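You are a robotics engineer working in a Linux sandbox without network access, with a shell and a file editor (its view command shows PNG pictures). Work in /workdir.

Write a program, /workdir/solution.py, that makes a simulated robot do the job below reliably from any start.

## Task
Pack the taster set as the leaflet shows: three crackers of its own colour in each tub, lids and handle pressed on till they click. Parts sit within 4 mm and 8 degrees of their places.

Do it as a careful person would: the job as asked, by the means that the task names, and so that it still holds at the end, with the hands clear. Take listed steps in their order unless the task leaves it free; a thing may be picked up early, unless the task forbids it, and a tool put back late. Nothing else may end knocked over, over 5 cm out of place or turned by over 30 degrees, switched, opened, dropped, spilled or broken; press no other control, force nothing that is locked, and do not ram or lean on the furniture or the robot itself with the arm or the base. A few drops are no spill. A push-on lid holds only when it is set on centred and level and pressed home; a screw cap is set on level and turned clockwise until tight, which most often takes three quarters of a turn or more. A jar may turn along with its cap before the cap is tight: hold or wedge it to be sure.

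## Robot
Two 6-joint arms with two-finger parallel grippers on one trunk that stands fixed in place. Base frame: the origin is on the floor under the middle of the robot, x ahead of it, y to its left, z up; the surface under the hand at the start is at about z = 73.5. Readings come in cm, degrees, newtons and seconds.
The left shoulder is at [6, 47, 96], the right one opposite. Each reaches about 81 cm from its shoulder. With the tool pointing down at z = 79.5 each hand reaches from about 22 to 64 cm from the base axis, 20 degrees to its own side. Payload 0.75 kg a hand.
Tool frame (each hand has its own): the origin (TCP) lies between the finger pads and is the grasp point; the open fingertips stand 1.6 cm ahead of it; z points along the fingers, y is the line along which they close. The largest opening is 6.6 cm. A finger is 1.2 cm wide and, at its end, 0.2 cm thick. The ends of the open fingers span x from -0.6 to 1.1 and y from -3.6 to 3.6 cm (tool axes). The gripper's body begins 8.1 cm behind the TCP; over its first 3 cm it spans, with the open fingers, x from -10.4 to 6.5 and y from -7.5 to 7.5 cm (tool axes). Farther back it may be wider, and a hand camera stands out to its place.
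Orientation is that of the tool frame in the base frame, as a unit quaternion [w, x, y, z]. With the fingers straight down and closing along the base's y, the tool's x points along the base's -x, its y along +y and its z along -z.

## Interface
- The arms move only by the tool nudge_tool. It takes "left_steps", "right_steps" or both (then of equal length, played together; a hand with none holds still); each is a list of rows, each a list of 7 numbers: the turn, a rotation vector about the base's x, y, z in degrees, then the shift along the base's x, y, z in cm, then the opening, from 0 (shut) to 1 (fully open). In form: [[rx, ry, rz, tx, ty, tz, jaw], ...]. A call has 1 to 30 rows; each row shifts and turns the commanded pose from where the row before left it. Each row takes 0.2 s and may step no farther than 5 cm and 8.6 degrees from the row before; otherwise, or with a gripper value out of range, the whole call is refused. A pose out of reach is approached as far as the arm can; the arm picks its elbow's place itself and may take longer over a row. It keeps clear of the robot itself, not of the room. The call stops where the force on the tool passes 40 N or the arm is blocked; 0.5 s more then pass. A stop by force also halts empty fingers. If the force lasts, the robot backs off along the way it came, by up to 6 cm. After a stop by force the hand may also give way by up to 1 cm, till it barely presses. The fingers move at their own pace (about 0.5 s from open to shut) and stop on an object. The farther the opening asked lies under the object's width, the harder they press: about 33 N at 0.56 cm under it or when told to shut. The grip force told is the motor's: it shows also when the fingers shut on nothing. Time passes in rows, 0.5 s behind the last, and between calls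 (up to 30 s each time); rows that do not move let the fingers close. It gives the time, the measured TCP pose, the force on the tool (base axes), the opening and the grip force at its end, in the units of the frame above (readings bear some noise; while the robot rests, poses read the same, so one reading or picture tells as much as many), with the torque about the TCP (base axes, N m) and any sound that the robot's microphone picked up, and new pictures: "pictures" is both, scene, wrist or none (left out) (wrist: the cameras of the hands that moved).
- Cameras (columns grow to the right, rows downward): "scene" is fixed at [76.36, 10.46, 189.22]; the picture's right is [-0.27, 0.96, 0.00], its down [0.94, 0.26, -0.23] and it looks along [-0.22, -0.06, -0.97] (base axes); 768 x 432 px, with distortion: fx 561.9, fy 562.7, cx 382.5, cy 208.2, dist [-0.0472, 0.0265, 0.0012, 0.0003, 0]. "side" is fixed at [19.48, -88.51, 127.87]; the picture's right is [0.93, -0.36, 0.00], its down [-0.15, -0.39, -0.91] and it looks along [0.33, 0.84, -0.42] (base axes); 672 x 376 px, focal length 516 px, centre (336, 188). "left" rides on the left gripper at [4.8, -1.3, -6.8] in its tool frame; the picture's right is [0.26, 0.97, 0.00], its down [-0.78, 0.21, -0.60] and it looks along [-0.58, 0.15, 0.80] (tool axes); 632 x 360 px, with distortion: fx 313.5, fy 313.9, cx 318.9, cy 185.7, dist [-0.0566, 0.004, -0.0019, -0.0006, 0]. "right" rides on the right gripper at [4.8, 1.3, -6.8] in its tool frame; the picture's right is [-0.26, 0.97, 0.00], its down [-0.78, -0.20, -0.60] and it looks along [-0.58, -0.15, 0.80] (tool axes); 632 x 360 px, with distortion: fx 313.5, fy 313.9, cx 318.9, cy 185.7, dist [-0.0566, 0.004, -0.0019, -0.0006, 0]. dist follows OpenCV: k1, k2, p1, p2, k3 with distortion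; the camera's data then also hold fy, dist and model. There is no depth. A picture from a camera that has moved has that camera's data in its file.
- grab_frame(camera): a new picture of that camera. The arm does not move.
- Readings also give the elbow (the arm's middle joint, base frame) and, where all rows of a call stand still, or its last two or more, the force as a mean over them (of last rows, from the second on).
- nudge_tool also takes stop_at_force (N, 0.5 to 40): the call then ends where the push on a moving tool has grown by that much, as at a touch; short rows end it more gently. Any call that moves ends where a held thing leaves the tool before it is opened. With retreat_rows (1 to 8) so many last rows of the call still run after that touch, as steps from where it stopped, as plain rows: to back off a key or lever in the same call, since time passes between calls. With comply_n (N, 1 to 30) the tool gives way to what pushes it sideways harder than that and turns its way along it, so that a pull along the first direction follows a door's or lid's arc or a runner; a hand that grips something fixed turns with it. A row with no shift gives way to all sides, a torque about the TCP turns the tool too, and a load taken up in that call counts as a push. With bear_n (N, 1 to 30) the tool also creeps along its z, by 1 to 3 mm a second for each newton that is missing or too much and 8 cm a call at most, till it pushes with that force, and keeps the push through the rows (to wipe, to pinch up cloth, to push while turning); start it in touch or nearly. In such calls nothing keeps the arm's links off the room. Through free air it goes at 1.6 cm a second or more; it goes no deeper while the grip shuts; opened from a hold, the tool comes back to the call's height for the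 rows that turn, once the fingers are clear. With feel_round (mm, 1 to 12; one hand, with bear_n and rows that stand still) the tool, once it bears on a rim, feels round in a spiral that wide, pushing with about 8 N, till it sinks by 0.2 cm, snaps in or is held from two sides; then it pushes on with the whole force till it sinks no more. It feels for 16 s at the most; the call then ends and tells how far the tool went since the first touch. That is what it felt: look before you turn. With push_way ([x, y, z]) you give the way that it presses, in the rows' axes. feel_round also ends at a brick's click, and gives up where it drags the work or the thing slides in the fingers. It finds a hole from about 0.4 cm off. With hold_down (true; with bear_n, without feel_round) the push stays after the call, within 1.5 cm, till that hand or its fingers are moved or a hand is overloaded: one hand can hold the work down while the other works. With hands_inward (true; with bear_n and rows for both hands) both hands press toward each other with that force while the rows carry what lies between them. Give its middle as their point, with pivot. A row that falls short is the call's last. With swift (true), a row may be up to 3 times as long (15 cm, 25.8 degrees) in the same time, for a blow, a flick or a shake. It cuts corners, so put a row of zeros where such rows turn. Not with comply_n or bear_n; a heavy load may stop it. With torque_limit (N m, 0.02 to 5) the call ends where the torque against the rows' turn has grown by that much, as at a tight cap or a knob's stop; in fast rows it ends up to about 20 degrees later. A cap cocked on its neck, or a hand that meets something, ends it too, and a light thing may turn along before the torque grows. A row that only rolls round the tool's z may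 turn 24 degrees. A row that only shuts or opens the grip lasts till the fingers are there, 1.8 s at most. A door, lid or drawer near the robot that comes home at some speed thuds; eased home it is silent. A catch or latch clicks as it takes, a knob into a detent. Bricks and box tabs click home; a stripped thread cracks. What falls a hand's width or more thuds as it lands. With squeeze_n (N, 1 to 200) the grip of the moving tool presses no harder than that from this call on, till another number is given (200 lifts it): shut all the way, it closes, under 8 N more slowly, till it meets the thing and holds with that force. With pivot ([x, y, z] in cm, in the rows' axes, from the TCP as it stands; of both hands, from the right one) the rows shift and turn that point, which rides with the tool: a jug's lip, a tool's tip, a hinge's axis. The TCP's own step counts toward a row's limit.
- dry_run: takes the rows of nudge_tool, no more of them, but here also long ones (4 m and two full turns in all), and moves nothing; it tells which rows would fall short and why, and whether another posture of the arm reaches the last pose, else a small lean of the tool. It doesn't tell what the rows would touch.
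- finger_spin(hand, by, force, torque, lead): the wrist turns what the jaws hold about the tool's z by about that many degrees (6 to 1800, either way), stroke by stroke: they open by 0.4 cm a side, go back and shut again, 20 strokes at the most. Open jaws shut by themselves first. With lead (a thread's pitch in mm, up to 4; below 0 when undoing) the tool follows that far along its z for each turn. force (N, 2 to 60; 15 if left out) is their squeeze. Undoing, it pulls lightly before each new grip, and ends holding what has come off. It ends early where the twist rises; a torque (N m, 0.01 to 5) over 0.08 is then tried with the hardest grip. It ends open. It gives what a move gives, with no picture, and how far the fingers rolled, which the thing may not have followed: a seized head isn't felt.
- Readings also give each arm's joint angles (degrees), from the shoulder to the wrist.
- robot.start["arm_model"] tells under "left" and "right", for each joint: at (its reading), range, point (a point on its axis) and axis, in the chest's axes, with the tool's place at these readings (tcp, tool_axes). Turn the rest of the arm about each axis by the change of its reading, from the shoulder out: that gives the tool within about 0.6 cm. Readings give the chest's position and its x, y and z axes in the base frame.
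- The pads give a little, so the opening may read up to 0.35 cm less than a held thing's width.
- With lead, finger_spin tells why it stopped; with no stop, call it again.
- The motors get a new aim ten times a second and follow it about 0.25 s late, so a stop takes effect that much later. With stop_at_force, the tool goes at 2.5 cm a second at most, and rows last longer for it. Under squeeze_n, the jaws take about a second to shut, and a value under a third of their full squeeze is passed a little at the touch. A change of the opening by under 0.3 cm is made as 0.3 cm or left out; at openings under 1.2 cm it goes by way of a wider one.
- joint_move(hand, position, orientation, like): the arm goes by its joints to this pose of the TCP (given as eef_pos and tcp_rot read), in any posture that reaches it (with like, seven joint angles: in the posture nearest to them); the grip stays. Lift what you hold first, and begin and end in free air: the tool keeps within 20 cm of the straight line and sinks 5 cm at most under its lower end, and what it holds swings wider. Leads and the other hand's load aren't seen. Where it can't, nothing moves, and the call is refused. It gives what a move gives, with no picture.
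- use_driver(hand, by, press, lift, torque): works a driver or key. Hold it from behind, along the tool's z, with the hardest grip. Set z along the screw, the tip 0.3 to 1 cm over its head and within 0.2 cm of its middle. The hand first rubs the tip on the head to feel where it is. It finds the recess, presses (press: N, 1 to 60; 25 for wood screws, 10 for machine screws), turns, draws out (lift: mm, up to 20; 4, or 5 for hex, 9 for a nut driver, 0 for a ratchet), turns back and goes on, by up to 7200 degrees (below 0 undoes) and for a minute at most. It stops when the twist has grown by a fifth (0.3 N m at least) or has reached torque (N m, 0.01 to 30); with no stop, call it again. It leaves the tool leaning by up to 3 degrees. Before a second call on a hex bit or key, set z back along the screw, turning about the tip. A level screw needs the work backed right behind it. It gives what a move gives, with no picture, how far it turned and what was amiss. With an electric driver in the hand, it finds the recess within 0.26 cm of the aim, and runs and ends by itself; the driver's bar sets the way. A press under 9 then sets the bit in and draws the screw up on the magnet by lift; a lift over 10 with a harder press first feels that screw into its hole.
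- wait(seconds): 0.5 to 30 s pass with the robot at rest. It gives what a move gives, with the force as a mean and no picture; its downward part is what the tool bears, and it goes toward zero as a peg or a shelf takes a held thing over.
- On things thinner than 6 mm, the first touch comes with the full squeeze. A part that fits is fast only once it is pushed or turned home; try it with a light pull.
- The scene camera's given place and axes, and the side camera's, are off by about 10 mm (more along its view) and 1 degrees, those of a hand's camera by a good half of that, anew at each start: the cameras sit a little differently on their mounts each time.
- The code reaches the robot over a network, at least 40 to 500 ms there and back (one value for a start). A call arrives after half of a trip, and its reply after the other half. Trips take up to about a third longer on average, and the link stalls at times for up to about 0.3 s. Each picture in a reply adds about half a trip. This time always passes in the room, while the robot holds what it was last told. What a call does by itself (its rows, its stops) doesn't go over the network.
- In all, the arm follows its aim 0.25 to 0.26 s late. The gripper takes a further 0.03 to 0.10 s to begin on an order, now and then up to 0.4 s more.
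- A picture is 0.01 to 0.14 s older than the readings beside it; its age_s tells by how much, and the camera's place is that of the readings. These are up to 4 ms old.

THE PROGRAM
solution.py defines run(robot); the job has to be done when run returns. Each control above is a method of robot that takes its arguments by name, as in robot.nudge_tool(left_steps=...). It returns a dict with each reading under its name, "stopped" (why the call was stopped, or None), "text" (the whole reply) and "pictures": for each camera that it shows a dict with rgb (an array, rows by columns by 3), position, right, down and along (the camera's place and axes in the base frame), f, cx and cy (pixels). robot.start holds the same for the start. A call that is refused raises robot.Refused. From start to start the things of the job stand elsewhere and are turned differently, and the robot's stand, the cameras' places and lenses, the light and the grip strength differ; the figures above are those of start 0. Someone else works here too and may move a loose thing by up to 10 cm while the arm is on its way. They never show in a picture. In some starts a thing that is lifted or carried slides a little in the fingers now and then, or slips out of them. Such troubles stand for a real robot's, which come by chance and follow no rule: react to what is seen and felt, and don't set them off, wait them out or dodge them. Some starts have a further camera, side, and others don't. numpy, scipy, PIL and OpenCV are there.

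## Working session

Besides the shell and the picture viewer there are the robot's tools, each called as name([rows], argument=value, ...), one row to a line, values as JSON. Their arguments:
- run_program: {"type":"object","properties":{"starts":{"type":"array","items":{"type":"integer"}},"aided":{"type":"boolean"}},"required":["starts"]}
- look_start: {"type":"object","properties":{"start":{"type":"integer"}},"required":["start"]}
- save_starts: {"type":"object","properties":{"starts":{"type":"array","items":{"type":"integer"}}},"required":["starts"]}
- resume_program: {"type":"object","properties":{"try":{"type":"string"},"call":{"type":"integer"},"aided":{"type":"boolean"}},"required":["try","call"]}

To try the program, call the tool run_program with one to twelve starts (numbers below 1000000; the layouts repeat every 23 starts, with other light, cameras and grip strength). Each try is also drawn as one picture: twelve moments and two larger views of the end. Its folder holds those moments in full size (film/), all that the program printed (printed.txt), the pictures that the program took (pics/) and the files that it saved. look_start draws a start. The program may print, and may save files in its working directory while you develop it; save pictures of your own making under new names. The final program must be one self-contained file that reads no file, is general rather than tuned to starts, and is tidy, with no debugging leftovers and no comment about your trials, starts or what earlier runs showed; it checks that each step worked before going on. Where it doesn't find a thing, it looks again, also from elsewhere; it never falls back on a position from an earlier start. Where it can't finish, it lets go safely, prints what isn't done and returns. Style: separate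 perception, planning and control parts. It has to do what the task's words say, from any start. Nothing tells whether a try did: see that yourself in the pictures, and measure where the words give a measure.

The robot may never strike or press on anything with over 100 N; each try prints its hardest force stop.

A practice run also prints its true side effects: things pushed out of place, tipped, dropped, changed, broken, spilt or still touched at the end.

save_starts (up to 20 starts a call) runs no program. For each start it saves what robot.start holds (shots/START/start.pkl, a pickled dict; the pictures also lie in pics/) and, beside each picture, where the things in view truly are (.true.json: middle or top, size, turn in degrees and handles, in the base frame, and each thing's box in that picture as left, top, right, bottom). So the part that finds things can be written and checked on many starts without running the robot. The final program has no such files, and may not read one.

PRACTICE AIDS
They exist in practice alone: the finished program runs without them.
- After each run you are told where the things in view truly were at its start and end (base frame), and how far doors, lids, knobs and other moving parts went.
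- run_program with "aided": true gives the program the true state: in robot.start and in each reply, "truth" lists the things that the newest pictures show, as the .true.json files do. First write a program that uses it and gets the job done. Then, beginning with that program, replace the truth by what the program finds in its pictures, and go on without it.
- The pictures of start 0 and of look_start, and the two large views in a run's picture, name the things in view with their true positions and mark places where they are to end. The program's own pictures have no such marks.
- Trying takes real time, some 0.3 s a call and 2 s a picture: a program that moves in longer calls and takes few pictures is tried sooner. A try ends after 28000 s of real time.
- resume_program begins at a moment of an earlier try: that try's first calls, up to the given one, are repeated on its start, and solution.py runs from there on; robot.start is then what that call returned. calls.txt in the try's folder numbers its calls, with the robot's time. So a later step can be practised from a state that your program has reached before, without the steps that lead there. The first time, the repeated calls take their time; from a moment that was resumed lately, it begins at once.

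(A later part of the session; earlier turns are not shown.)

```bash
cd /workdir; sed -n 520,730p src/20_perception.py; cat src/30_planning.py | head -150
```

```text
# A round part shows its colour at a height, between two radii, and none of it beyond a third.
Look = namedtuple("Look", "height inner outer blank least_score edges reaches")
LOOKS = {"tub": Look(5.45, 2.2, 2.75, 3.8, 0.05, tub_edges, (16, 10, 6, 3, 2)),
         "lid": Look(0.8, 0.0, 2.6, 3.8, 0.55, lid_edges, (16, 10, 6, 3, 2)),
         "cracker": Look(1.2, 0.0, 1.3, 2.2, 0.45, cracker_edges, (14, 10, 7, 5))}


class Part:
    """A thing on the table; `frame` is where it was last seen."""

    def __init__(self, kind, colour):
        self.kind, self.colour, self.frame = kind, colour, None
        self.shape = np.array(SHAPES[kind])
        self.radius, self.height = self.shape[:, 1:].max(0)
        self.packed = False

    def __str__(self):
        return f"{self.colour} {self.kind}"

    def fit(self, views, guess, spread):
        look = LOOKS[self.kind]
        return fit_edges(views, guess, partial(look.edges, colour=self.colour), spread, look.reaches)

    def corners(self):
        """Points round the part's underside and top, in its own frame."""
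        return np.vstack([circle(radius, z, 12, x)[0] for x, radius, top in self.shape for z in (0, top)])


def search_parts(views, kind, colour, area):
    """Poses of what looks like a part of this kind and colour, the best match first."""
    look = LOOKS[kind]
    flat = TableMap(views, TABLE + look.height, area, 5, 0.25)
    layer = flat.banded(colour) if kind == "tub" else flat.share(colour)
    radius = np.hypot(*flat.stencil(look.blank + 0.7))
    score = flat.mean(layer, (radius >= look.inner) & (radius < look.outer))
    score -= 1.5 * flat.mean(layer, (radius > look.blank) & (radius < look.blank + 0.7))
    if look.inner:
        score -= flat.mean(layer, radius < 1.2)
    score = cv2.GaussianBlur(score, (0, 0), 0.8)
    matches = []
    while len(matches) < 8 and flat.best(score)[0] > look.least_score:
        matches.append(flat.best(score)[1])
        score[np.linalg.norm(flat.points[..., :2] - matches[-1][:2, 3], axis=-1) < look.blank + 0.5] = -9
    return matches


def floor_under(view, frame):
    """The height of what a cracker lies on, told by the colour round it: table, carrier or tray."""
    ring = view.project(apply(standing(*frame[:2, 3]), circle(2.3, 0.4, 24)[0]))
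    ring = ring[view.clear(ring)]
    if len(ring):
        for colour, least, z in (("table", 0.05, TABLE), ("pink", 0.28, TABLE + PLATE[2])):
            if sample(view.coloured(colour, least), ring).mean() > 0.5:
                return z
    return TRAY_FLOOR


def confirm(views, part, guess):
    """The exact pose of a part that stands near the guess, if one of the nearest views shows it."""
    middle = apply(guess, circle(part.radius, part.height, 12)[0])
    showing = [view for view in views if view.clear(view.project(middle)).mean() > 0.4]
    for view in sorted(showing, key=lambda view: np.linalg.norm(view.eye - guess[:3, 3]))[:3]:
        spread = UPRIGHT
        if part.kind == "cracker":
            guess, spread = standing(*guess[:2, 3], z=floor_under(view, guess)), np.r_[1, 1, 0.06, 1e-5, 1e-5, 1e-5]
        fit = part.fit([view], guess, spread)
        if fit.good(50 if part.kind == "tub" else 18, 0.55):
            return fit.frame
    return None


def locate_carrier(view, guess, filled):
    """The carrier's fit in a view, if it lies within about a hand's width of the guess."""
    edges = partial(carrier_edges, filled=filled)
    fit = fit_edges([view], guess, edges, np.r_[[0.5] * 3, [1.5 * DEG] * 3])
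    if not fit.good(40, 0.8):
        turns = np.arange(-48, 49, 4) if filled else np.arange(0, 360, 4)
        match = search_carrier([view], around(guess, 13), heading(guess) + turns * DEG)[1]
        fit = max(fit, fit_edges([view], match, edges, FREE, (12, 8, 5, 3, 2, 2)), key=lambda fit: fit.share)
    return fit if fit.good(40, 0.65) else None


def locate_held(view, part, held):
    """A part's pose in the tool's frame; it may have slid or turned in the fingers since `held`."""
    expected = view.tool @ held
    if part.kind == "cracker":
        fit = part.fit([view], expected, np.r_[0.5, 0.5, 0.08, [3 * DEG] * 3])
        return inverse(view.tool) @ fit.frame if fit.good(14, 0.6) else None
    spread = np.r_[[1.0] * 3, [(8 if part.kind == "tub" else 3) * DEG] * 3]
    fit = part.fit([view], expected, spread)
    if not fit.good(30, 0.75):
        pad = pose((PAD_X, 0, TIP_Z - 0.5))
        slips = [pad @ pose((x, 0, z), about_y(angle * DEG)) @ inverse(pad)
                 for x, z, angle in itertools.product((-0.7, 0, 0.7), (0, 0.7), (-14, 0, 14))]
        fit = max((part.fit([view], view.tool @ slip @ held, spread) for slip in slips), key=lambda fit: fit.agreeing)
    return inverse(view.tool) @ fit.frame if fit.good(30, 0.55) else None


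def locate_seated(view, tub, socket):
    """The pose of a tub that stands in its socket, where it has a little play."""
    fit = tub.fit([view], socket, np.r_[0.4, 0.4, 0.06, [0.7 * DEG] * 3])
    return fit.frame if fit.good(40, 0.55) and gap(fit.frame, socket) < 0.9 else None


def locate_handle(views, guess, spread, sunk=0.0):
    fit = fit_edges(views, guess, partial(handle_edges, sunk=sunk), spread, (16, 10, 6, 3, 2))
    return fit.frame if fit.good(60, 0.55) else None


def locate_over_carrier(views, tools, carrier, held):
    """The carrier's pose, and the handle's in the tool that held it while the views were taken.

    Each camera is first set right by the carrier, so that the two agree far better than either
    agrees with the arms.
    """
    edges = partial(carrier_edges, filled=COLOURS)
    fit = fit_edges(views, carrier, edges, np.r_[0.5, 0.5, 0.03, 1e-4, 1e-4, 0.02])
    if not fit.good(100, 0.65):
        return None, None
    for view, tool in zip(views, tools):
        own = fit_edges([view], fit.frame, edges, np.r_[[0.08] * 3, [0.15 * DEG] * 3], (4, 3, 2))
        view.frame = inverse(tool) @ fit.frame @ inverse(own.frame) @ view.frame
    return fit.frame, locate_handle(views, held, np.r_[[0.6] * 3, [2.5 * DEG] * 3])


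class Bench:
    """What is known of the things on the table."""

    def __init__(self):
        self.carrier, self.handle, self.stand = Part("carrier", "pink"), Part("handle", "pink"), Part("stand", "wood")
        self.tubs = {colour: Part("tub", colour) for colour in COLOURS}
        self.lids = {colour: Part("lid", colour) for colour in COLOURS}
        self.crackers = [Part("cracker", colour) for _ in range(3) for colour in COLOURS]
        self.clutter = None

    @property
    def parts(self):
        return [*self.tubs.values(), *self.crackers, *self.lids.values()]

    @property
    def things(self):
        return [thing for thing in (self.carrier, self.handle, self.stand, *self.parts) if thing.frame is not None]

    @property
    def loose(self):
        return [part for part in self.parts if part.frame is not None and not part.packed]

    @property
    def filled(self):
        return [colour for colour, tub in self.tubs.items() if tub.packed]

    def socket(self, colour):
        return self.carrier.frame @ pose((SOCKET_X[colour], 0, PLATE[2]))

    def move_carrier(self, frame):
        """Enters a new pose of the carrier and of all that is packed in it."""
        for part in (*self.parts, self.handle):
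            if part.packed:
                part.frame = frame @ inverse(self.carrier.frame) @ part.frame
        self.carrier.frame = frame

    def could_be(self, part, frame):
        """Whether a match is not just a piece of the carrier, the stand, the leaflet or another part."""
        x, y, _ = np.abs(apply(inverse(self.carrier.frame), frame[:3, 3]))
        if part.kind == "cracker":
            taken = min(np.hypot(x - at, y) for at in SOCKET_X.values()) < RING_OUTER + 0.6
        else:
            taken = x < PLATE[0] and y < PLATE[1]
        if self.stand.frame is not None:
            along, ahead, _ = apply(inverse(self.stand.frame), frame[:3, 3])
            taken |= abs(along) < STAND[0] and ahead < STAND[1]
        return not taken and all(other is part or gap(other.frame, frame) > other.radius + 1 for other in self.loose)

    def pick_out(self, views, part, matches):
        """The pose of the first match that turns out to be the part."""
        frames = (confirm(views, part, match) for match in matches if self.could_be(part, match))
        return next((frame for frame in frames if frame is not None), None)

    def find_again(self, view, part):
        """The pose of a loose part in a close view, at or round its last place."""
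        matches = search_parts([view], part.kind, part.colour, around(part.frame, 12))
        return self.pick_out([view], part, sorted(matches, key=partial(gap, part.frame)) + [part.frame])

    def take_stock(self, views):
        """Enters the loose things that the views show, and maps what else covers the table."""
        score, stand = search_stand(views, WORK_AREA)
        if score > 0.5:
            self.stand.frame = stand
            if self.handle.frame is None:
                self.handle.frame = raised(stand, HANDLE_IN_STAND)
        missing = [part for part in self.parts if not part.packed]
        for part in missing:
            part.frame = None
        matches = {key: search_parts(views, *key, WORK_AREA) for key in {(part.kind, part.colour) for part in missing}}
        for part in sorted(missing, key=lambda part: -part.radius):
            part.frame = self.pick_out(views, part, matches[part.kind, part.colour])
        flat = TableMap(views, TABLE + 0.3, WORK_AREA, 0, 1.5)
        cells = flat.points[(flat.share("table", 0.05) < 0.35) & (flat.seen > 0)]
        keep = (np.abs(apply(inverse(self.carrier.frame), cells))[:, :2] - PLATE[:2]).max(1) > 3
        for part in self.parts:
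            if part.frame is not None and part.kind != "cracker":
                keep &= np.linalg.norm(cells[:, :2] - part.frame[:2, 3], axis=1) > part.radius + part.height + 1
        self.clutter = cells[keep]


# ======================================================================================
# Planning: how to hold the hand, where to look from and which way to go
# ======================================================================================

def bearing(side, place):
    return np.arctan2(place[1] - SHOULDER[side][1], place[0] - SHOULDER[side][0])


def tool_axes(azimuth, lean):
    """The fingers point down and lean toward `azimuth`; they close level, across that way."""
    return about_z(azimuth) @ about_y(-lean) @ TOOL_DOWN


def azimuth_and_lean(tool):
    azimuth = np.arctan2(-tool[0, 1], tool[1, 1])
    return azimuth, np.arctan2(tool[:2, 2] @ [np.cos(azimuth), np.sin(azimuth)], -tool[2, 2])


def ahead_of(tool):
    """The level way in which the fingers point."""
    return about_z(azimuth_and_lean(tool)[0])[:, 0]


def reachable(side, tool, reach=57.5):
    q = joints_for(side, tool)
    return (22 < wrist_reach(side, tool) < reach and -60 * DEG < q[1] < 66 * DEG and abs(q[3]) < 125 * DEG
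            and 12 * DEG < q[4] < 118 * DEG and abs(q[5]) < 160 * DEG)


def strain(side, tool):
    """A cost for working at a pose: it grows near the end of the reach and with an odd wrist."""
    if not (reachable(side, tool, 59.3) and reachable(side, raised(tool, 6), 59.8)):
        return np.inf
    q = joints_for(side, tool)
    return (max(wrist_reach(side, tool) - 54.5, 0) ** 2 / 6 + (max(28 * DEG - q[4], 0) / (10 * DEG)) ** 2
            + (q[3] / (55 * DEG)) ** 2 + (q[5] / (100 * DEG)) ** 2)


def rest_pose(side):
    place = (28.0, 36.0 * OUTWARD[side], 103.0)
    return pose(place, tool_axes(bearing(side, place), 0.0))


# ---- Keeping clear of things ----
# An obstacle is an upright post on the table: x, y, radius and the z of its top.

ROBOT_FRONT = np.array([(11.0, y, 7.0, 86.0) for y in range(-42, 43, 6)])
UNSEEN_TABLE = np.array([(50.0, 0.0, 100.0, TABLE + 13)])
HAND_BLOCKS = (((-4, 4), (-7.5, 7.5), (-12, -8.1)), ((-10.4, -4), (-2.8, 2.8), (-15, -8.1)),
               ((3.5, 6.5), (-2.8, 2.8), (-9, -6)))


def posts(thing):
    feet = apply(thing.frame, np.outer(thing.shape[:, 0], [1, 0, 0]))
    return np.c_[feet[:, :2], thing.shape[:, 1], feet[:, 2] + thing.shape[:, 2]]


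def obstacles(bench, without=(), low_clutter=True):
    """All that is on the table.  Clutter is low, but for the leaflet that leans back behind the stand."""
    if bench.clutter is None:
        return UNSEEN_TABLE
    tops = np.zeros(len(bench.clutter))
    if bench.stand.frame is not None:
        along, ahead, _ = apply(inverse(bench.stand.frame), bench.clutter).T
        tops = np.clip(2 * (-ahead - STAND[1] - 2), 0, 26) * (np.abs(along) < 26)
    clutter = np.c_[bench.clutter[:, :2], np.ones(len(tops)), TABLE + np.maximum(tops, 2.1)]
    return np.vstack([posts(thing) for thing in bench.things if thing not in without]
                     + [clutter[low_clutter | (tops > 0)], ROBOT_FRONT])


def hand_points(opening):
    """Points on the fingers, body and camera of a hand, in tool axes."""
    depth = np.array([0, 1, 2, 3, 4.5, 6, 8])
    y = opening / 2 + TIP_THICKNESS + OUTER_EDGE[1] * depth
    fingers = [np.c_[x, side * y, TIP_Z - depth] for side in (-1, 1)
               for x in (TIP_FRONT + OUTER_EDGE[0] * depth, TIP_BACK + INNER_EDGE[0] * depth)]
    blocks = [list(itertools.product(*(np.linspace(low, high, int((high - low) / 2.7) + 2) for low, high in block)))
              for block in HAND_BLOCKS]
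    return np.vstack(fingers + blocks)


def beside(points, posts):
    """How far each point is from each post as seen from above."""
    return np.hypot(points[:, :1] - posts[:, 0], points[:, 1:2] - posts[:, 1]) - posts[:, 2]


def clearance(points, posts):
    return np.maximum(beside(points, posts), points[:, 2:] - posts[:, 3]).min(initial=10.0)


def crowding(points, posts, wanted=1.5, least=0.25):
    """A cost for coming near obstacles."""
    room = clearance(points, posts)
    if room < least or points[:, 2].min() < TABLE + 0.15:
        return np.inf
    return 3 * max(wanted - room, 0) ** 2


def lift_needed(points, posts, margin):
    """How far the points must rise to pass the table and the obstacles by a margin."""
    short = np.where(beside(points, posts) < margin, posts[:, 3] - points[:, 2:], -np.inf)
    return max(short.max(initial=-np.inf), TABLE - points[:, 2].min()) + margin


def sweep(side, start, goal):
    """Evenly spaced tool poses from start to goal, round the shoulder."""
    ends = np.array([start[:3, 3], goal[:3, 3]])
    radii = np.linalg.norm(ends[:, :2] - SHOULDER[side][:2], axis=1)
    bearings = [bearing(side, end) for end in ends]
    rolls = [wrap(azimuth_and_lean(tool)[0] - angle) for angle, tool in zip(bearings, (start, goal))]
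    first, last = (about_z(-angle - roll) @ tool[:3, :3] for angle, roll, tool in zip(bearings, rolls, (start, goal)))
    swing = turn_vector(last @ first.T)
    turning = abs(bearings[1] + rolls[1] - bearings[0] - rolls[0]) + np.linalg.norm(swing)
    tools = []
    for share in np.linspace(0, 1, int(max(np.linalg.norm(ends[1] - ends[0]) / 2.7, turning / (7.5 * DEG))) + 2):
        radius, angle, roll, z = (a + share * (b - a) for a, b in (radii, bearings, rolls, ends[:, 2]))
        place = np.r_[SHOULDER[side][:2] + radius * np.array([np.cos(angle), np.sin(angle)]), z]
        tools.append(pose(place, about_z(angle + roll) @ turn(swing * share) @ first))
    return tools


def route(side, start, goal, points, posts, margin=2.5):
    """Tool poses from start to goal: straight up, along above everything, straight down."""
    tools = sweep(side, start, goal)
    lifts = np.array([max(lift_needed(apply(tool, points), posts, margin), 0) for tool in tools])
    apart = np.abs(np.subtract.outer(*[np.arange(len(tools))] * 2))
    lifts = (lifts - 2.0 * np.maximum(apart - 1, 0)).max(1)
    tools = [raised(tool, lift) for tool, lift in zip(tools, lifts)]
    return tools[:1] * 2 * int(lifts[0] > 0.5) + tools[1:] + [tools[-1], goal] * int(lifts[-1] > 0)


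def smooth(side, tools):
    """Whether the arm can follow the poses without its wrist going straight and flipping over."""
    joints = np.array([joints_for(side, tool) for tool in tools])
    return joints[:, 4].min() > 9 * DEG and np.abs(np.diff(joints, axis=0)).max(initial=0) < 45 * DEG


def free_route(side, start, goal, points, posts):
    """A route for an empty hand; where need be it goes by way of an upright pose."""
    direct = route(side, start, goal, points, posts)
    if smooth(side, [start] + direct):
        return direct
    angle = bearing(side, (start[:3, 3] + goal[:3, 3]) / 2)
    midway = pose(SHOULDER[side] + 44 * about_z(angle)[:, 0] - 3 * UP, tool_axes(angle, 0.0))
    return route(side, start, midway, points, posts) + route(side, midway, goal, points, posts)


# ---- Choosing where to look from ----
```

```bash
cd /workdir; sed -n 150,330p src/30_planning.py; cat src/40_control.py
```

```text
# ---- Choosing where to look from ----

def viewpoint(model, target, distance, azimuth, slant, roll=0.0):
    """The tool pose that shows `target` between the fingertips, from `slant` off the upright."""
    sight = unit(model.mount[:3, :3] @ [0, -0.17, 1])
    axes = tool_axes(azimuth, slant - np.arctan2(-sight[0], sight[2]))
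    axes = turn(axes @ sight * roll) @ axes
    return pose(np.asarray(target) - axes @ (sight * distance + model.mount[:3, 3]), axes)


def lookout(model, posts, target, distance, azimuth_deg, slant_deg, roll_deg=0):
    """The viewpoint nearest to the wanted one that the arm can reach and that keeps clear of things."""
    changes = itertools.product((0, 4, 8, 14, 22), (0, -15, 15, -30, 30), (0, 6, -6, 12, -12, 20, -20, 30))
    for farther, aside, flatter in sorted(changes, key=lambda change: np.linalg.norm(np.divide(change, (5, 15, 8)))):
        tool = viewpoint(model, target, distance + farther, bearing(model.side, target) + (azimuth_deg + aside) * DEG,
                         (slant_deg + flatter) * DEG, roll_deg * DEG)
        points = apply(tool, hand_points(FULL_OPENING))
        if reachable(model.side, tool) and clearance(points, posts) > 2.5 and points[:, 2].min() > TABLE + 3:
            return tool
    return None


def peek_pose(grasp, height=4.5):
    """A pose above and behind a grasp from which the camera sees the thing between the fingers."""
    back = min(height * np.tan(azimuth_and_lean(grasp)[1] + 15 * DEG), 6)
    return shifted(grasp, UP * height - ahead_of(grasp) * back)


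# ---- Choosing a grasp ----

# The pads close at a height on the thing and a depth behind the fingertips; `hover` is how far
# above its grasp the hand is still clear of the thing.
Grip = namedtuple("Grip", "height depth opening squeeze widths hover most_lean")
GRIPS = {"carrier": Grip(1.5, 0.35, 6.6, 25, (5.4, 6.0), 2.5, 45),
         "tub": Grip(5.6, 0.7, 6.6, 12, (4.4, 5.2), 3.0, 48),
         "lid": Grip(0.6, 0.3, 6.6, 15, (5.3, 5.9), 2.0, 48),
         "cracker": Grip(0.6, 0.25, 4.2, 4, (2.6, 3.15), 2.2, 36),
         "leg": Grip(4.5, 1.0, 4.5, 30, (0.5, 1.2), 0.0, 50),
         "handle": Grip(HANDLE_HEIGHT, 0.7, 4.0, 33, (1.1, 1.8), 2.5, 25)}
Plan = namedtuple("Plan", "cost side grasp release")
AZIMUTHS = np.arange(-72, 73, 12) * DEG


def grasp_pose(frame, grip, azimuth, lean):
    """The tool pose that grips a thing standing at `frame`."""
    axes = tool_axes(azimuth, lean)
    height = max(grip.height, 0.3 + grip.depth * np.cos(lean) + (TIP_FRONT - PAD_X) * abs(np.sin(lean)))
    return pose(apply(frame, UP * height) - axes @ [PAD_X - 0.08 * grip.depth, 0, TIP_Z - grip.depth], axes)


def costed(side, tools, opening, posts):
    """The tool poses that can be worked at, with their costs, the cheapest first."""
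    points, found = hand_points(opening), []
    for tool in tools:
        cost = strain(side, tool)
        if cost < np.inf:
            cost += crowding(apply(tool, points), posts[np.linalg.norm(posts[:, :2] - tool[:2, 3], axis=1) < 26])
        if cost < np.inf:
            found.append((cost, tool))
    return sorted(found, key=first)


def holds(side, frame, grip, lean, posts):
    """The ways to hold a round thing at `frame` with a given lean."""
    azimuths = bearing(side, frame[:3, 3]) + AZIMUTHS
    return costed(side, (grasp_pose(frame, grip, azimuth, lean) for azimuth in azimuths), grip.opening, posts)


def can_carry(side, grasp, release):
    return all(smooth(side, sweep(side, raised(grasp, height), raised(release, height))) for height in (3, 8))


def best_plan(plans):
    return next((plan for plan in sorted(plans, key=first) if can_carry(plan.side, plan.grasp, plan.release)), None)


def plan_transfer(bench, part, seat, host=None, sides=SIDES):
    """The hand and the poses that best take a round part to a seat, on or in the `host`."""
    grip, posts, plans = GRIPS[part.kind], obstacles(bench, (part, host), low_clutter=False), []
    for side, lean in itertools.product(sides, np.arange(0, grip.most_lean + 1, 4) * DEG):
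        grasps = holds(side, part.frame, grip, lean, posts)
        releases = holds(side, seat, grip, lean, posts) if grasps else []
        plans += [Plan(cost + more + (lean / (25 * DEG)) ** 2, side, grasp, release)
                  for (cost, grasp), (more, release) in itertools.product(grasps, releases)]
    return best_plan(plans)


def seating(tool, held, seat, spin=0.0):
    """The tool pose, turned by `spin` from `tool`, that stands a held round part upright on a seat."""
    return pose(seat[:3, 3], about_z(spin) @ righted(tool @ held)[:3, :3]) @ inverse(held)


def plan_release(bench, part, side, tool, held, seat, host=None):
    """The pose at which a hand that holds a round part best puts it on a seat."""
    spins = bearing(side, seat[:3, 3]) + AZIMUTHS - azimuth_and_lean(seating(tool, held, seat))[0]
    releases = costed(side, (seating(tool, held, seat, spin) for spin in spins), GRIPS[part.kind].opening,
                      obstacles(bench, (part, host), low_clutter=False))
    return best_plan(Plan(cost, side, tool, release) for cost, release in releases)


def free_spots(bench, part, near):
    """Empty places on the table for a part, the nearest first."""
    posts = obstacles(bench, [part])
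    spots = np.array(list(itertools.product(range(30, 66, 3), range(-45, 46, 3), [TABLE])))
    spots = spots[beside(spots, posts).min(1) > part.radius + 3.5]
    return [pose(spot) for spot in sorted(spots, key=lambda spot: np.linalg.norm(spot[:2] - near[:2, 3]))]


# ---- The carrier's place and the handle's way ----

WORK_PLACE = np.array([29.0, 3.0])


def at_work_place(carrier):
    x, y = carrier[:2, 3] - WORK_PLACE
    return -3.5 < x < 6 and abs(y) < 8 and abs(np.cos(heading(carrier))) < np.sin(20 * DEG)


def carrier_places(bench, xs, ys, yaws_deg):
    """The free ones of some places round the work place, with a cost for each, the cheapest first."""
    others = obstacles(bench, [thing for thing in bench.things if thing.packed or thing is bench.carrier])
    corners, places = bench.carrier.corners(), []
    for x, y, yaw, end in itertools.product(xs, ys, yaws_deg, (-90, 90)):
        frame = standing(*(WORK_PLACE + (x, y)), (yaw + end) * DEG)
        room = beside(apply(frame, corners), others).min()
        if room > 1.2:
            places.append(((x / 3) ** 2 + (y / 4) ** 2 + (yaw / 10) ** 2 + max(4.5 - room, 0) ** 2 / 2, frame))
    return sorted(places, key=first)


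def plan_carrier(bench):
    """How to take the carrier by its middle socket to the work place, or else well toward it."""
    frame, grip = bench.carrier.frame, GRIPS["carrier"]
    posts = obstacles(bench, (bench.carrier, bench.tubs["orange"], bench.lids["orange"]), low_clutter=False)
    tools = [grasp_pose(frame, grip, heading(frame) + aside * DEG + end, lean * DEG) for end in (0, np.pi)
             for aside in range(-60, 61, 10) for lean in range(0, grip.most_lean + 1, 5)]
    grasps = [(cost + (azimuth_and_lean(grasp)[1] / (25 * DEG)) ** 2, side, grasp)
              for side in SIDES for cost, grasp in costed(side, tools, grip.opening, posts)]

    def best_for(places):
        return best_plan(Plan(cost + more + price, side, grasp, release)
                         for (cost, side, grasp), (price, place) in itertools.product(grasps, places)
                         for more, release in costed(side, [place @ inverse(frame) @ grasp], grip.opening, posts))

    return (best_for(carrier_places(bench, (-1.5, 0, 2, 4), (-6, -3, 0, 3, 6), (-12, 0, 12))[:24])
            or best_for(carrier_places(bench, range(4, 21, 4), range(-12, 13, 4), range(-80, 91, 20))[:120]))


def bar_grasp(handle, end):
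    """The tool pose that holds the handle by its bar, leaning toward one `end` of it."""
    grip = GRIPS["handle"]
    return handle @ grasp_pose(np.eye(4), grip, 0 if end > 0 else np.pi, grip.most_lean * DEG)


def plan_handover(bench, sides=SIDES):
    """How one hand draws the handle by the leg on its side and shows the bar to the other hand."""
    handle, grip, plans = bench.handle.frame, GRIPS["leg"], []
    posts = obstacles(bench, [bench.handle], low_clutter=False)
    for side in sides:
        end = OUTWARD[side]
        leg = handle @ pose((end * BOSS_X, 0, 0))
        tools = [grasp_pose(leg, grip, heading(handle) - end * angle * DEG + (end < 0) * np.pi, lean * DEG)
                 for angle in range(70, 151, 10) for lean in range(30, grip.most_lean + 1, 5)]
        grasps = costed(side, tools, grip.opening, posts)[:6]
        for x, y, yaw in itertools.product((42, 45, 48), range(4, 21, 4), range(-60, 31, 15)):
            shown = standing(x, -end * y, (90 + end * yaw) * DEG, TABLE + 4)
            taking = strain(OTHER[side], bar_grasp(shown, end))
            if taking < np.inf and clearance(apply(shown, bench.handle.corners()), posts) > 1.8:
                for cost, grasp in grasps:
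                    plans += [Plan(cost + more + taking, side, grasp, release) for more, release
                              in costed(side, [shown @ inverse(handle) @ grasp], grip.opening, posts)]
    return best_plan(plans)


# ======================================================================================
# Control: moving a hand, gripping and pressing
# ======================================================================================

class Trouble(Exception):
    """A step of the job could not be done."""


class Link:
    """The robot, its newest readings and the number of clicks that it has heard."""

    def __init__(self, robot):
        self.robot, self.reply, self.clicks = robot, robot.start, 0

    def call(self, control, **arguments):
        try:
            self.reply = getattr(self.robot, control)(**arguments)
        except self.robot.Refused as refusal:
            raise Trouble(str(refusal)) from None
        self.clicks += str(self.reply.get("heard")).count("snap")

    def overhead_view(self):
        picture = self.robot.grab_frame(camera="scene")["pictures"]["scene"]
        view = View(picture, told_camera(picture))
        view.hide_robot()
        return view


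class Hand:
    """One arm.  Poses given to it and read from it are true poses, not the robot's readings."""

    SAG = np.r_[0, 0, 0.5, 0, 0, 0]

    def __init__(self, link, side):
        self.link, self.side, self.model = link, side, ArmModel(side)
        self.command = nudged(self.reading, self.SAG)
        self.trim = self.SAG
        self.jaw = 1.0
        self.load = self.held = None
        self.parked = False

    @property
    def reading(self):
        return forward(self.side, read_joints(self.link.reply, self.side))

    @property
    def pose(self):
        return self.model.true_pose(read_joints(self.link.reply, self.side))

    @property
    def opening(self):
        return self.link.reply[self.side + "_gripper_width"]

    @property
    def push(self):
        return self.link.reply[self.side + "_force"][2]

    def _aim(self, tool):
        return nudged(forward(self.side, self.model.readings_for(tool)), self.trim)

    def _send(self, commands, speed=4.0, still=0, **options):
        """Plays straight legs through commanded poses, at `speed` cm a row at most."""
        rows = []
        for command in commands:
            step = difference(command, self.command)
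            count = int(max(1, np.ceil(np.linalg.norm(step[:3]) / speed), np.ceil(np.linalg.norm(step[3:]) / (8 * DEG))))
            rows += [[*(step[3:] / DEG / count), *(step[:3] / count), self.jaw]] * count
            self.command = command
        rows += [[0.0] * 6 + [self.jaw]] * still
        self.parked = False
        while rows:
            batch, rows = rows[:30], rows[30:]
            self.link.call("nudge_tool", **{self.side + "_steps": batch}, **({} if rows else options))
            stop = self.link.reply["stopped"] or "out of reach" in self.link.reply["text"] and "out of reach"
            if stop:
                self.command = self.reading
                raise Trouble(stop.split(";")[0])

    def jump(self, tool):
        """Goes to a pose in free air by the joints, which also makes the commanded pose known."""
        self.trim = self.SAG
        command = self._aim(tool)
        x, y, z, w = Rotation.from_matrix(command[:3, :3]).as_quat()
        self.link.call("joint_move", hand=self.side, position=list(command[:3, 3]), orientation=[w, x, y, z])
        self.command = command

    def move(self, *tools, **options):
        self._send([self._aim(tool) for tool in tools], **options)

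    def travel(self, tools, **options):
        """Follows a route; what was learnt of the friction at its start fades on the way."""
        commands = []
        for tool in tools:
            commands.append(self._aim(tool))
            self.trim = 0.7 * self.trim + 0.3 * self.SAG
        self._send(commands, speed=4.5 if self.load is None else 3.5, **options)

    def shift(self, step, **options):
        self._send([shifted(self.command, step)], **options)

    def look(self, tools=()):
        """Follows a route, if any, and takes a picture with this hand's camera."""
        self.travel(tools, still=1, pictures="wrist")
        return WristView(self.link.reply, self.model)

    def arrive(self, tool, tolerance, points=((0, 0, 0),), rise=2.5, tries=7):
        """Comes down onto a pose, again and again, till the `points` of the tool are within tolerance.

        The joints' friction leaves the hand off its command, but by much the same each time it
        arrives the same way, so each miss is taken off the next command.
        """
        wanted = apply(tool, points)
        for attempt in range(tries):
            command = self._aim(tool)
            self._send([raised(command, rise * share) for share in (1, 1, 0.6, 0.25, 0)])
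            misses, twist = apply(self.pose, points) - wanted, difference(self.pose, tool)[3:]
            worst = max(np.linalg.norm(misses[:, :2], axis=1).max(), 0.3 * np.abs(misses[:, 2]).max(),
                        tolerance * np.linalg.norm(twist) / DEG)
            if worst < tolerance * (1 + 0.4 * max(attempt - 3, 0)):
                return
            if len(wanted) == 1 and np.linalg.norm(twist) < 0.5 * DEG:
                twist = np.zeros(3)
            gain = 1.0 if attempt == 0 or worst > 0.2 else 0.6
            self.trim = self.trim - gain * np.r_[misses.mean(0) - np.cross(twist, wanted.mean(0) - tool[:3, 3]), twist]
        raise Trouble(f"the {self.side} hand does not get to its place")

    def lower(self, tool):
        """Goes on straight down, from an arrival, to a pose."""
        self.move(tool, speed=0.8)
        short = self.pose[2, 3] - tool[2, 3]
        if 0.12 < short < 0.7:
            self.shift(-short * UP)

    def press(self, tool, point):
        """Pushes a point of the tool straight down on its place at a pose, harder and harder, till it clicks.

        The soft joints turn the command's depth into force; they also yield sideways, which is
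        allowed for.  The push is taken off again before the hand goes on.
        """
        clicks, place = self.link.clicks, apply(tool, point)
        for force in range(0, 51, 5):
            self._send([nudged(self._aim(tool), -give(self.side, tool, place, force * UP))], speed=0.4)
            if self.link.clicks > clicks or self.push > 33:
                break
        self.move(raised(tool, 0.2), speed=0.8)
        return self.link.clicks > clicks

    def set_jaws(self, opening):
        self.jaw = float(np.clip(opening / FULL_OPENING, 0, 1))
        self._send([], still=1)

    def grip(self, squeeze):
        """Shuts the fingers and returns the width of what is between them."""
        self.jaw = 0.0
        self._send([], still=1, squeeze_n=squeeze)
        self._send([], still=2)
        return self.opening

    def let_go(self, opening):
        self.load = self.held = None
        self.set_jaws(opening)
```

```bash
cd /workdir; cat src/50_job.py
```

```text
# ======================================================================================
# The job
# ======================================================================================

# Views are given by distance, then azimuth off the arm's bearing, slant and roll in degrees.
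FIRST_CALIBRATION = ((34, 0, 40, 0), (34, 35, 35, 20), (34, -35, 45, -20), (33, 10, 22, -25), (36, -10, 55, 25))
CLOSE_CALIBRATION = ((28, 0, 20, 0), (26, 40, 35, 0), (26, -30, 40, 0))
SURVEY = {"left": (((42, 6), 38, -10, 45), ((62, 10), 40, 0, 45), ((65, 40), 38, 0, 36), ((48, 34), 36, 0, 22)),
          "right": (((52, -42), 38, -10, 45), ((68, -38), 36, 0, 42), ((66, -16), 38, 0, 45),
                    ((48, -8), 38, 10, 50), ((50, -24), 38, 0, 50), ((38, -24), 34, -10, 22))}
PEG_VIEWS = ((30, 25, 45), (30, 50, 35), (30, -50, 40))
ATTEMPTS = 4


def need(value, complaint):
    if value is None or value is False:
        raise Trouble(complaint)
    return value


class Job:
    """The leaflet's steps.  Each can be tried again after `recover`."""

    def __init__(self, robot):
        self.link = Link(robot)
        self.hands = {side: Hand(self.link, side) for side in SIDES}
        self.calibration = Calibration({side: hand.model for side, hand in self.hands.items()})
        self.bench = Bench()

    # ---- Getting about ----

    def way(self, hand, goal):
        """A hand's route to a pose, with what it holds."""
        if hand.load is None:
            return free_route(hand.side, hand.pose, goal, hand_points(FULL_OPENING), obstacles(self.bench))
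        points = np.vstack([hand_points(hand.opening), apply(hand.held, hand.load.corners())])
        return route(hand.side, hand.pose, goal, points, obstacles(self.bench, [hand.load]))

    def park(self, hand):
        if not hand.parked and hand.load is None:
            hand.travel(self.way(hand, rest_pose(hand.side)))
            hand.parked = True

    def take_turn(self, side):
        """The hand of a side, with the other one out of its way."""
        self.park(self.hands[OTHER[side]])
        return self.hands[side]

    def look_from(self, hand, tool):
        return hand.look(self.way(hand, tool))

    def look_at(self, hand, target, *view):
        tool = lookout(hand.model, obstacles(self.bench), target, *view)
        return self.look_from(hand, need(tool, "no place to look from"))

    # ---- Getting to know the arms and the table ----

    def get_ready(self):
        """Learns how the cameras sit and where the hands truly are, and takes stock of the table."""
        for hand in self.hands.values():
            hand.jump(rest_pose(hand.side))
            mount = find_mount(self.link.robot.start, hand.side)
            if mount is None:
                hand.look()
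                mount = find_mount(self.link.reply, hand.side)
            hand.model.mount = need(mount, f"the {hand.side} fingers are not in view")
            hand.parked = True
        score, carrier = search_carrier([self.link.overhead_view()], WORK_AREA, np.arange(0, 360, 4) * DEG)
        need(score > 0.4, "the carrier is not in view")
        self.calibration.new_place(carrier)
        views = []
        for side in SIDES:
            views += self.calibrate(self.take_turn(side), FIRST_CALIBRATION) + self.survey(side)
        for view in views:
            view.refresh()
        self.bench.take_stock(views)

    def calibrate(self, hand, wanted_views):
        """Looks at the carrier from several sides, to set the arm's readings right."""
        views, fits = [], 0
        for wanted in wanted_views:
            guess = self.calibration.carrier
            views.append(self.look_at(hand, guess[:3, 3], *wanted))
            fit = locate_carrier(views[-1], guess, self.bench.filled)
            if fit is not None and fit.agreeing > 100:
                self.calibration.add(views[-1], fit)
                self.calibration.solve()
                fits += 1
        need(2 * fits > len(wanted_views), "the carrier is not where it was")
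        self.bench.move_carrier(self.calibration.carrier)
        return views

    def survey(self, side):
        hand = self.take_turn(side)
        return [self.look_at(hand, (*target, TABLE), *view) for target, *view in SURVEY[side]]

    def see_carrier(self, view):
        """The carrier's pose as a view shows it; the bench takes note of it too."""
        fit = need(locate_carrier(view, self.bench.carrier.frame, self.bench.filled), "the carrier is not where it was")
        self.bench.move_carrier(standing(*fit.frame[:2, 3], heading(fit.frame)))
        return fit.frame

    # ---- Picking up ----

    def pick_up(self, thing, make_plan, find):
        """Grips a thing as planned; `find(view)` checks its place on the way in.  Gives the hand and the plan."""
        grip = GRIPS[thing.kind]
        for _ in range(3):
            plan = need(make_plan(), f"there is no way to move the {thing}")
            hand, planned = self.take_turn(plan.side), thing.frame
            hand.jaw = 1.0
            find(self.look_from(hand, peek_pose(plan.grasp)))
            if self.has_moved(thing, planned):
                continue
            hand.jaw = grip.opening / FULL_OPENING
            hand.arrive(raised(self.following(thing, planned, plan.grasp), grip.hover), 0.2)
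            find(hand.look())
            if self.has_moved(thing, planned):
                continue
            grasp = self.following(thing, planned, plan.grasp)
            if gap(grasp, hand.pose) > 0.18:
                hand.arrive(raised(grasp, grip.hover), 0.15)
            hand.lower(grasp)
            self.close_on(hand, thing, grip)
            return hand, plan
        raise Trouble(f"the {thing} does not stay in its place")

    @staticmethod
    def has_moved(thing, before):
        return np.linalg.norm(apply(thing.frame, thing.corners()) - apply(before, thing.corners()), axis=1).max() > 1.5 \
            if thing.kind == "carrier" else gap(thing.frame, before) > 1.2

    @staticmethod
    def following(thing, before, grasp):
        return shifted(grasp, thing.frame[:3, 3] - before[:3, 3])

    @staticmethod
    def close_on(hand, thing, grip):
        width = hand.grip(grip.squeeze)
        if not grip.widths[0] < width < grip.widths[1]:
            hand.let_go(grip.opening)
            raise Trouble(f"the fingers did not close well on the {thing}")
        hand.load, hand.held = thing, inverse(hand.pose) @ thing.frame
        hand.held[1, 3] -= apply(hand.held, UP * grip.height)[1] * (grip is not GRIPS["leg"])

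    def pick_up_part(self, part, seat, host=None):
        def find(view):
            part.frame = need(self.bench.find_again(view, part), f"the {part} is not where it was")

        need(part.frame, f"the {part} is not to be seen")
        return self.pick_up(part, partial(plan_transfer, self.bench, part, seat, host), find)[0]

    # ---- Putting down ----

    def bring_over(self, hand, seat, find_seat, height, host=None):
        """Carries the held part over its seat and looks at both.  Gives the tool pose that seats it."""
        part = hand.load
        for _ in range(3):
            plan = need(plan_release(self.bench, part, hand.side, hand.pose, hand.held, seat, host),
                        f"there is no way to put the {part} in its place")
            view = self.look_from(hand, raised(plan.release, height))
            hand.held = need(locate_held(view, part, hand.held), f"the {part} is not to be seen in the hand")
            view.hide(apply(view.tool @ hand.held, part.corners()))
            seat = find_seat(view)
            tool = seating(plan.release, hand.held, seat)
            change = difference(tool, plan.release)
            if np.linalg.norm(change[:3]) < 1.2 and np.linalg.norm(change[3:]) < 5 * DEG:
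                return tool
        raise Trouble(f"the {part} does not come to rest over its place")

    def see_tub(self, tub, view):
        tub.frame = need(locate_seated(view, tub, self.bench.socket(tub.colour)), f"the {tub} is not in its socket")
        return tub.frame

    def stand_on_table(self, hand, tool):
        """Lowers what the hand holds onto the table, where the tool pose has it stand, and lets go."""
        thing = hand.load
        hand.travel(self.way(hand, raised(tool, 3)))
        hand.arrive(raised(tool, 1.0), 0.4)
        hand.move(raised(tool, -0.2), speed=0.4)
        frame = tool @ hand.held
        hand.let_go(GRIPS[thing.kind].opening)
        return standing(*frame[:2, 3], heading(frame))

    def set_aside(self, hand):
        part = hand.load
        for spot in free_spots(self.bench, part, hand.pose)[:40]:
            plan = plan_release(self.bench, part, hand.side, hand.pose, hand.held, spot)
            if plan is not None:
                part.frame = self.stand_on_table(hand, plan.release)
                return
        raise Trouble(f"there is no room to put the {part} down")

    # ---- The leaflet's steps ----

    def fetch_carrier(self):
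        """Brings the carrier to where both hands can work on it."""
        carrier = self.bench.carrier
        for _ in range(3):
            if at_work_place(carrier.frame):
                return
            hand, plan = self.pick_up(carrier, partial(plan_carrier, self.bench), self.see_carrier)
            self.bench.move_carrier(self.stand_on_table(hand, plan.release))
            self.see_carrier(self.look_at(hand, carrier.frame[:3, 3], 30, 0, 30))
            self.calibration.new_place(carrier.frame)
            if at_work_place(carrier.frame):
                for side in (hand.side, OTHER[hand.side]):
                    self.calibrate(self.take_turn(side), CLOSE_CALIBRATION)
        need(at_work_place(carrier.frame), "the carrier does not get to its place")

    def seat_tub(self, tub):
        def find_socket(view):
            return self.see_carrier(view) @ pose((SOCKET_X[tub.colour], 0, PLATE[2]))

        hand = self.pick_up_part(tub, self.bench.socket(tub.colour))
        tool = self.bring_over(hand, self.bench.socket(tub.colour), find_socket, 5)
        hand.arrive(raised(tool, 2.3), 0.08, [hand.held[:3, 3]])
        hand.move(raised(tool, -0.15), speed=0.5)
        hand.let_go(6.0)
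        tub.frame = self.bench.socket(tub.colour)
        self.see_tub(tub, hand.look([raised(tool, height) for height in (2, 4, 6)]))
        tub.packed = True

    def drop_in_cracker(self, cracker):
        tub, mouth = self.bench.tubs[cracker.colour], pose(UP * (TUB_HEIGHT - 0.75))
        hand = self.pick_up_part(cracker, tub.frame @ mouth, tub)
        tool = self.bring_over(hand, tub.frame @ mouth, lambda view: self.see_tub(tub, view) @ mouth, 3, tub)
        hand.arrive(raised(tool, 1.0), 0.06, [hand.held[:3, 3]])
        hand.move(tool, speed=0.5)
        hand.let_go(hand.opening + 0.45)
        cracker.frame, cracker.packed = tub.frame, True
        hand.shift(3 * UP, speed=1.5)
        hand.jaw = 1.0
        self.see_tub(tub, hand.look([raised(tool, 4)]))

    def press_on_lid(self, lid):
        tub, home = self.bench.tubs[lid.colour], pose(UP * (TUB_HEIGHT - LID_OVERLAP))
        hand = self.pick_up_part(lid, tub.frame @ home, tub)
        tool = self.bring_over(hand, tub.frame @ home, lambda view: self.see_tub(tub, view) @ home, 4, tub)
        hand.arrive(raised(tool, LID_OVERLAP + 0.6), 0.06, [hand.held[:3, 3]])
        need(hand.press(tool, hand.held[:3, 3]), f"the {lid} did not click")
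        hand.let_go(FULL_OPENING)
        lid.frame, lid.packed = tub.frame @ home, True
        hand.look([raised(tool, height) for height in (2, 4, 6)])

    def draw_handle(self):
        """Takes the handle out of its stand by a leg and holds it out to the other hand."""
        bench, handle, grip = self.bench, self.bench.handle, GRIPS["leg"]
        handle.frame = raised(need(bench.stand.frame, "the handle's stand is not to be seen"), HANDLE_IN_STAND)
        hand = self.take_turn(need(plan_handover(bench), "there is no way to draw the handle").side)
        views = [self.look_at(hand, apply(handle.frame, (0, 0, 4)), 32, 10 * OUTWARD[hand.side], 50)]
        score, stand = search_stand(views, around(bench.stand.frame, 13))
        if score > 0.5:
            bench.stand.frame, handle.frame = stand, raised(stand, HANDLE_IN_STAND)
        views.append(self.look_at(hand, apply(handle.frame, (9 * OUTWARD[hand.side], 0, 4)), 24, 0, 55))
        handle.frame = need(locate_handle(views, handle.frame, UPRIGHT, sunk=1.0), "the handle is not in its stand")
        plan = need(plan_handover(bench, [hand.side]), "there is no way to draw the handle")
        hand.jaw = grip.opening / FULL_OPENING
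        hand.travel(self.way(hand, shifted(plan.grasp, 2 * UP - 5 * ahead_of(plan.grasp))))
        hand.arrive(plan.grasp, 0.15, rise=2)
        self.close_on(hand, handle, grip)
        hand.shift(4.5 * UP, speed=0.5)
        hand.travel(self.way(hand, plan.release))
        hand.arrive(plan.release, 0.5, rise=1.5)
        return hand

    def take_over_handle(self, giver):
        handle, grip, hand = self.bench.handle, GRIPS["handle"], self.hands[OTHER[giver.side]]
        handle.frame = giver.pose @ giver.held
        view = self.look_at(hand, apply(handle.frame, (0, 0, 8)), 24, -10 * OUTWARD[giver.side], 25)
        handle.frame = need(locate_handle([view], handle.frame, np.r_[[0.6] * 3, [1.5 * DEG] * 3]),
                            "the handle is not to be seen in the hand")
        grasp = bar_grasp(handle.frame, OUTWARD[giver.side])
        hand.jaw = grip.opening / FULL_OPENING
        hand.move(raised(grasp, 5))
        hand.arrive(grasp, 0.12)
        self.close_on(hand, handle, grip)
        giver.let_go(5)
        giver.shift(-5.5 * ahead_of(giver.pose), speed=2)
        giver.jaw = 1.0
        self.park(giver)
        return hand

    def press_on_handle(self, hand):
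        handle, watcher = self.bench.handle, self.hands[OTHER[hand.side]]

        def over_bosses(carrier):
            ends = [carrier @ pose(BOSS_TOP * UP, about_z(angle)) @ inverse(hand.held) for angle in (0, np.pi)]
            return min(ends, key=lambda tool: np.linalg.norm(difference(tool, hand.pose)[3:]))

        carrier = self.bench.carrier.frame
        for _ in range(3):
            hover = raised(over_bosses(carrier), 1.5)
            hand.travel(self.way(hand, hover))
            hand.arrive(hover, 0.3, apply(hand.held, PEGS), rise=2)
            handle.frame = hand.pose @ hand.held
            views, tools = [], []
            for distance, azimuth, slant in PEG_VIEWS:
                target = carrier[:3, 3] + (0, 3 * OUTWARD[watcher.side], 4.5)
                views.append(self.look_at(watcher, target, distance, azimuth * OUTWARD[watcher.side], slant))
                tools.append(hand.pose)
            carrier, held = locate_over_carrier(views, tools, carrier, hand.held)
            hand.held = need(held, "the handle is not to be seen over the carrier")
            change = difference(raised(over_bosses(carrier), 1.5), hover)
            if np.linalg.norm(change[:3]) < 1.0 and np.linalg.norm(change[3:]) < 4 * DEG:
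                break
        tool = over_bosses(carrier)
        hand.arrive(raised(tool, 0.35), 0.07, apply(hand.held, PEGS), rise=2)
        home = raised(tool, PLATE[2] - BOSS_TOP)
        need(hand.press(home, hand.held[:3, 3]), "the handle did not click")
        handle.frame, handle.packed = home @ hand.held, True
        hand.let_go(GRIPS["handle"].opening)
        hand.shift(5 * UP, speed=1.5)

    def fit_handle(self):
        self.press_on_handle(self.take_over_handle(self.draw_handle()))

    # ---- The whole job ----

    def recover(self):
        """Frees the hands and takes stock of the table anew."""
        for hand in self.hands.values():
            if hand.load is not None and hand.opening > 0.4 and hand.load.kind in LOOKS:
                self.set_aside(hand)
            if hand.load is None or hand.opening <= 0.4:
                hand.load = hand.held = None
                hand.shift(3 * UP, speed=1.5)
                hand.jaw = 1.0
                self.park(hand)
                hand.jump(rest_pose(hand.side))
        views = self.survey("left") + self.survey("right")
        turns = np.arange(-48, 49, 4) * DEG + heading(self.bench.carrier.frame)
        self.bench.move_carrier(search_carrier(views, WORK_AREA, turns)[1])
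        self.see_carrier(self.look_at(self.hands["right"], self.bench.carrier.frame[:3, 3], 30, -20, 35))
        self.bench.take_stock(views)

    def next_part(self):
        """The next part in the leaflet's order; tubs and lids go to the far socket first."""
        bench = self.bench
        colours = sorted(COLOURS, key=lambda colour: -bench.socket(colour)[1, 3])
        order = [*map(bench.tubs.get, colours), *bench.crackers, *map(bench.lids.get, colours), bench.handle]
        return next((part for part in order if not part.packed), None)

    def pack(self, part):
        self.fetch_carrier()
        if part.kind == "handle":
            self.fit_handle()
        else:
            {"tub": self.seat_tub, "cracker": self.drop_in_cracker, "lid": self.press_on_lid}[part.kind](part)

    def step(self):
        """Packs the next part, trying again where need be."""
        part = self.next_part()
        for attempt in range(ATTEMPTS):
            try:
                if attempt:
                    self.recover()
                if not part.packed:
                    self.pack(part)
                return
            except Trouble as trouble:
                print(f"Packing the {part}: {trouble}.")
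        raise Trouble(f"the {part} could not be packed")

    def finish(self):
        for hand in self.hands.values():
            hand.jaw = 1.0
            self.park(hand)


def run(robot):
    job = Job(robot)
    try:
        job.get_ready()
        job.fetch_carrier()
        while job.next_part() is not None:
            job.step()
        print("The taster set is packed.")
    except Trouble as trouble:
        print(f"Not done: {trouble}.")
    job.finish()
```

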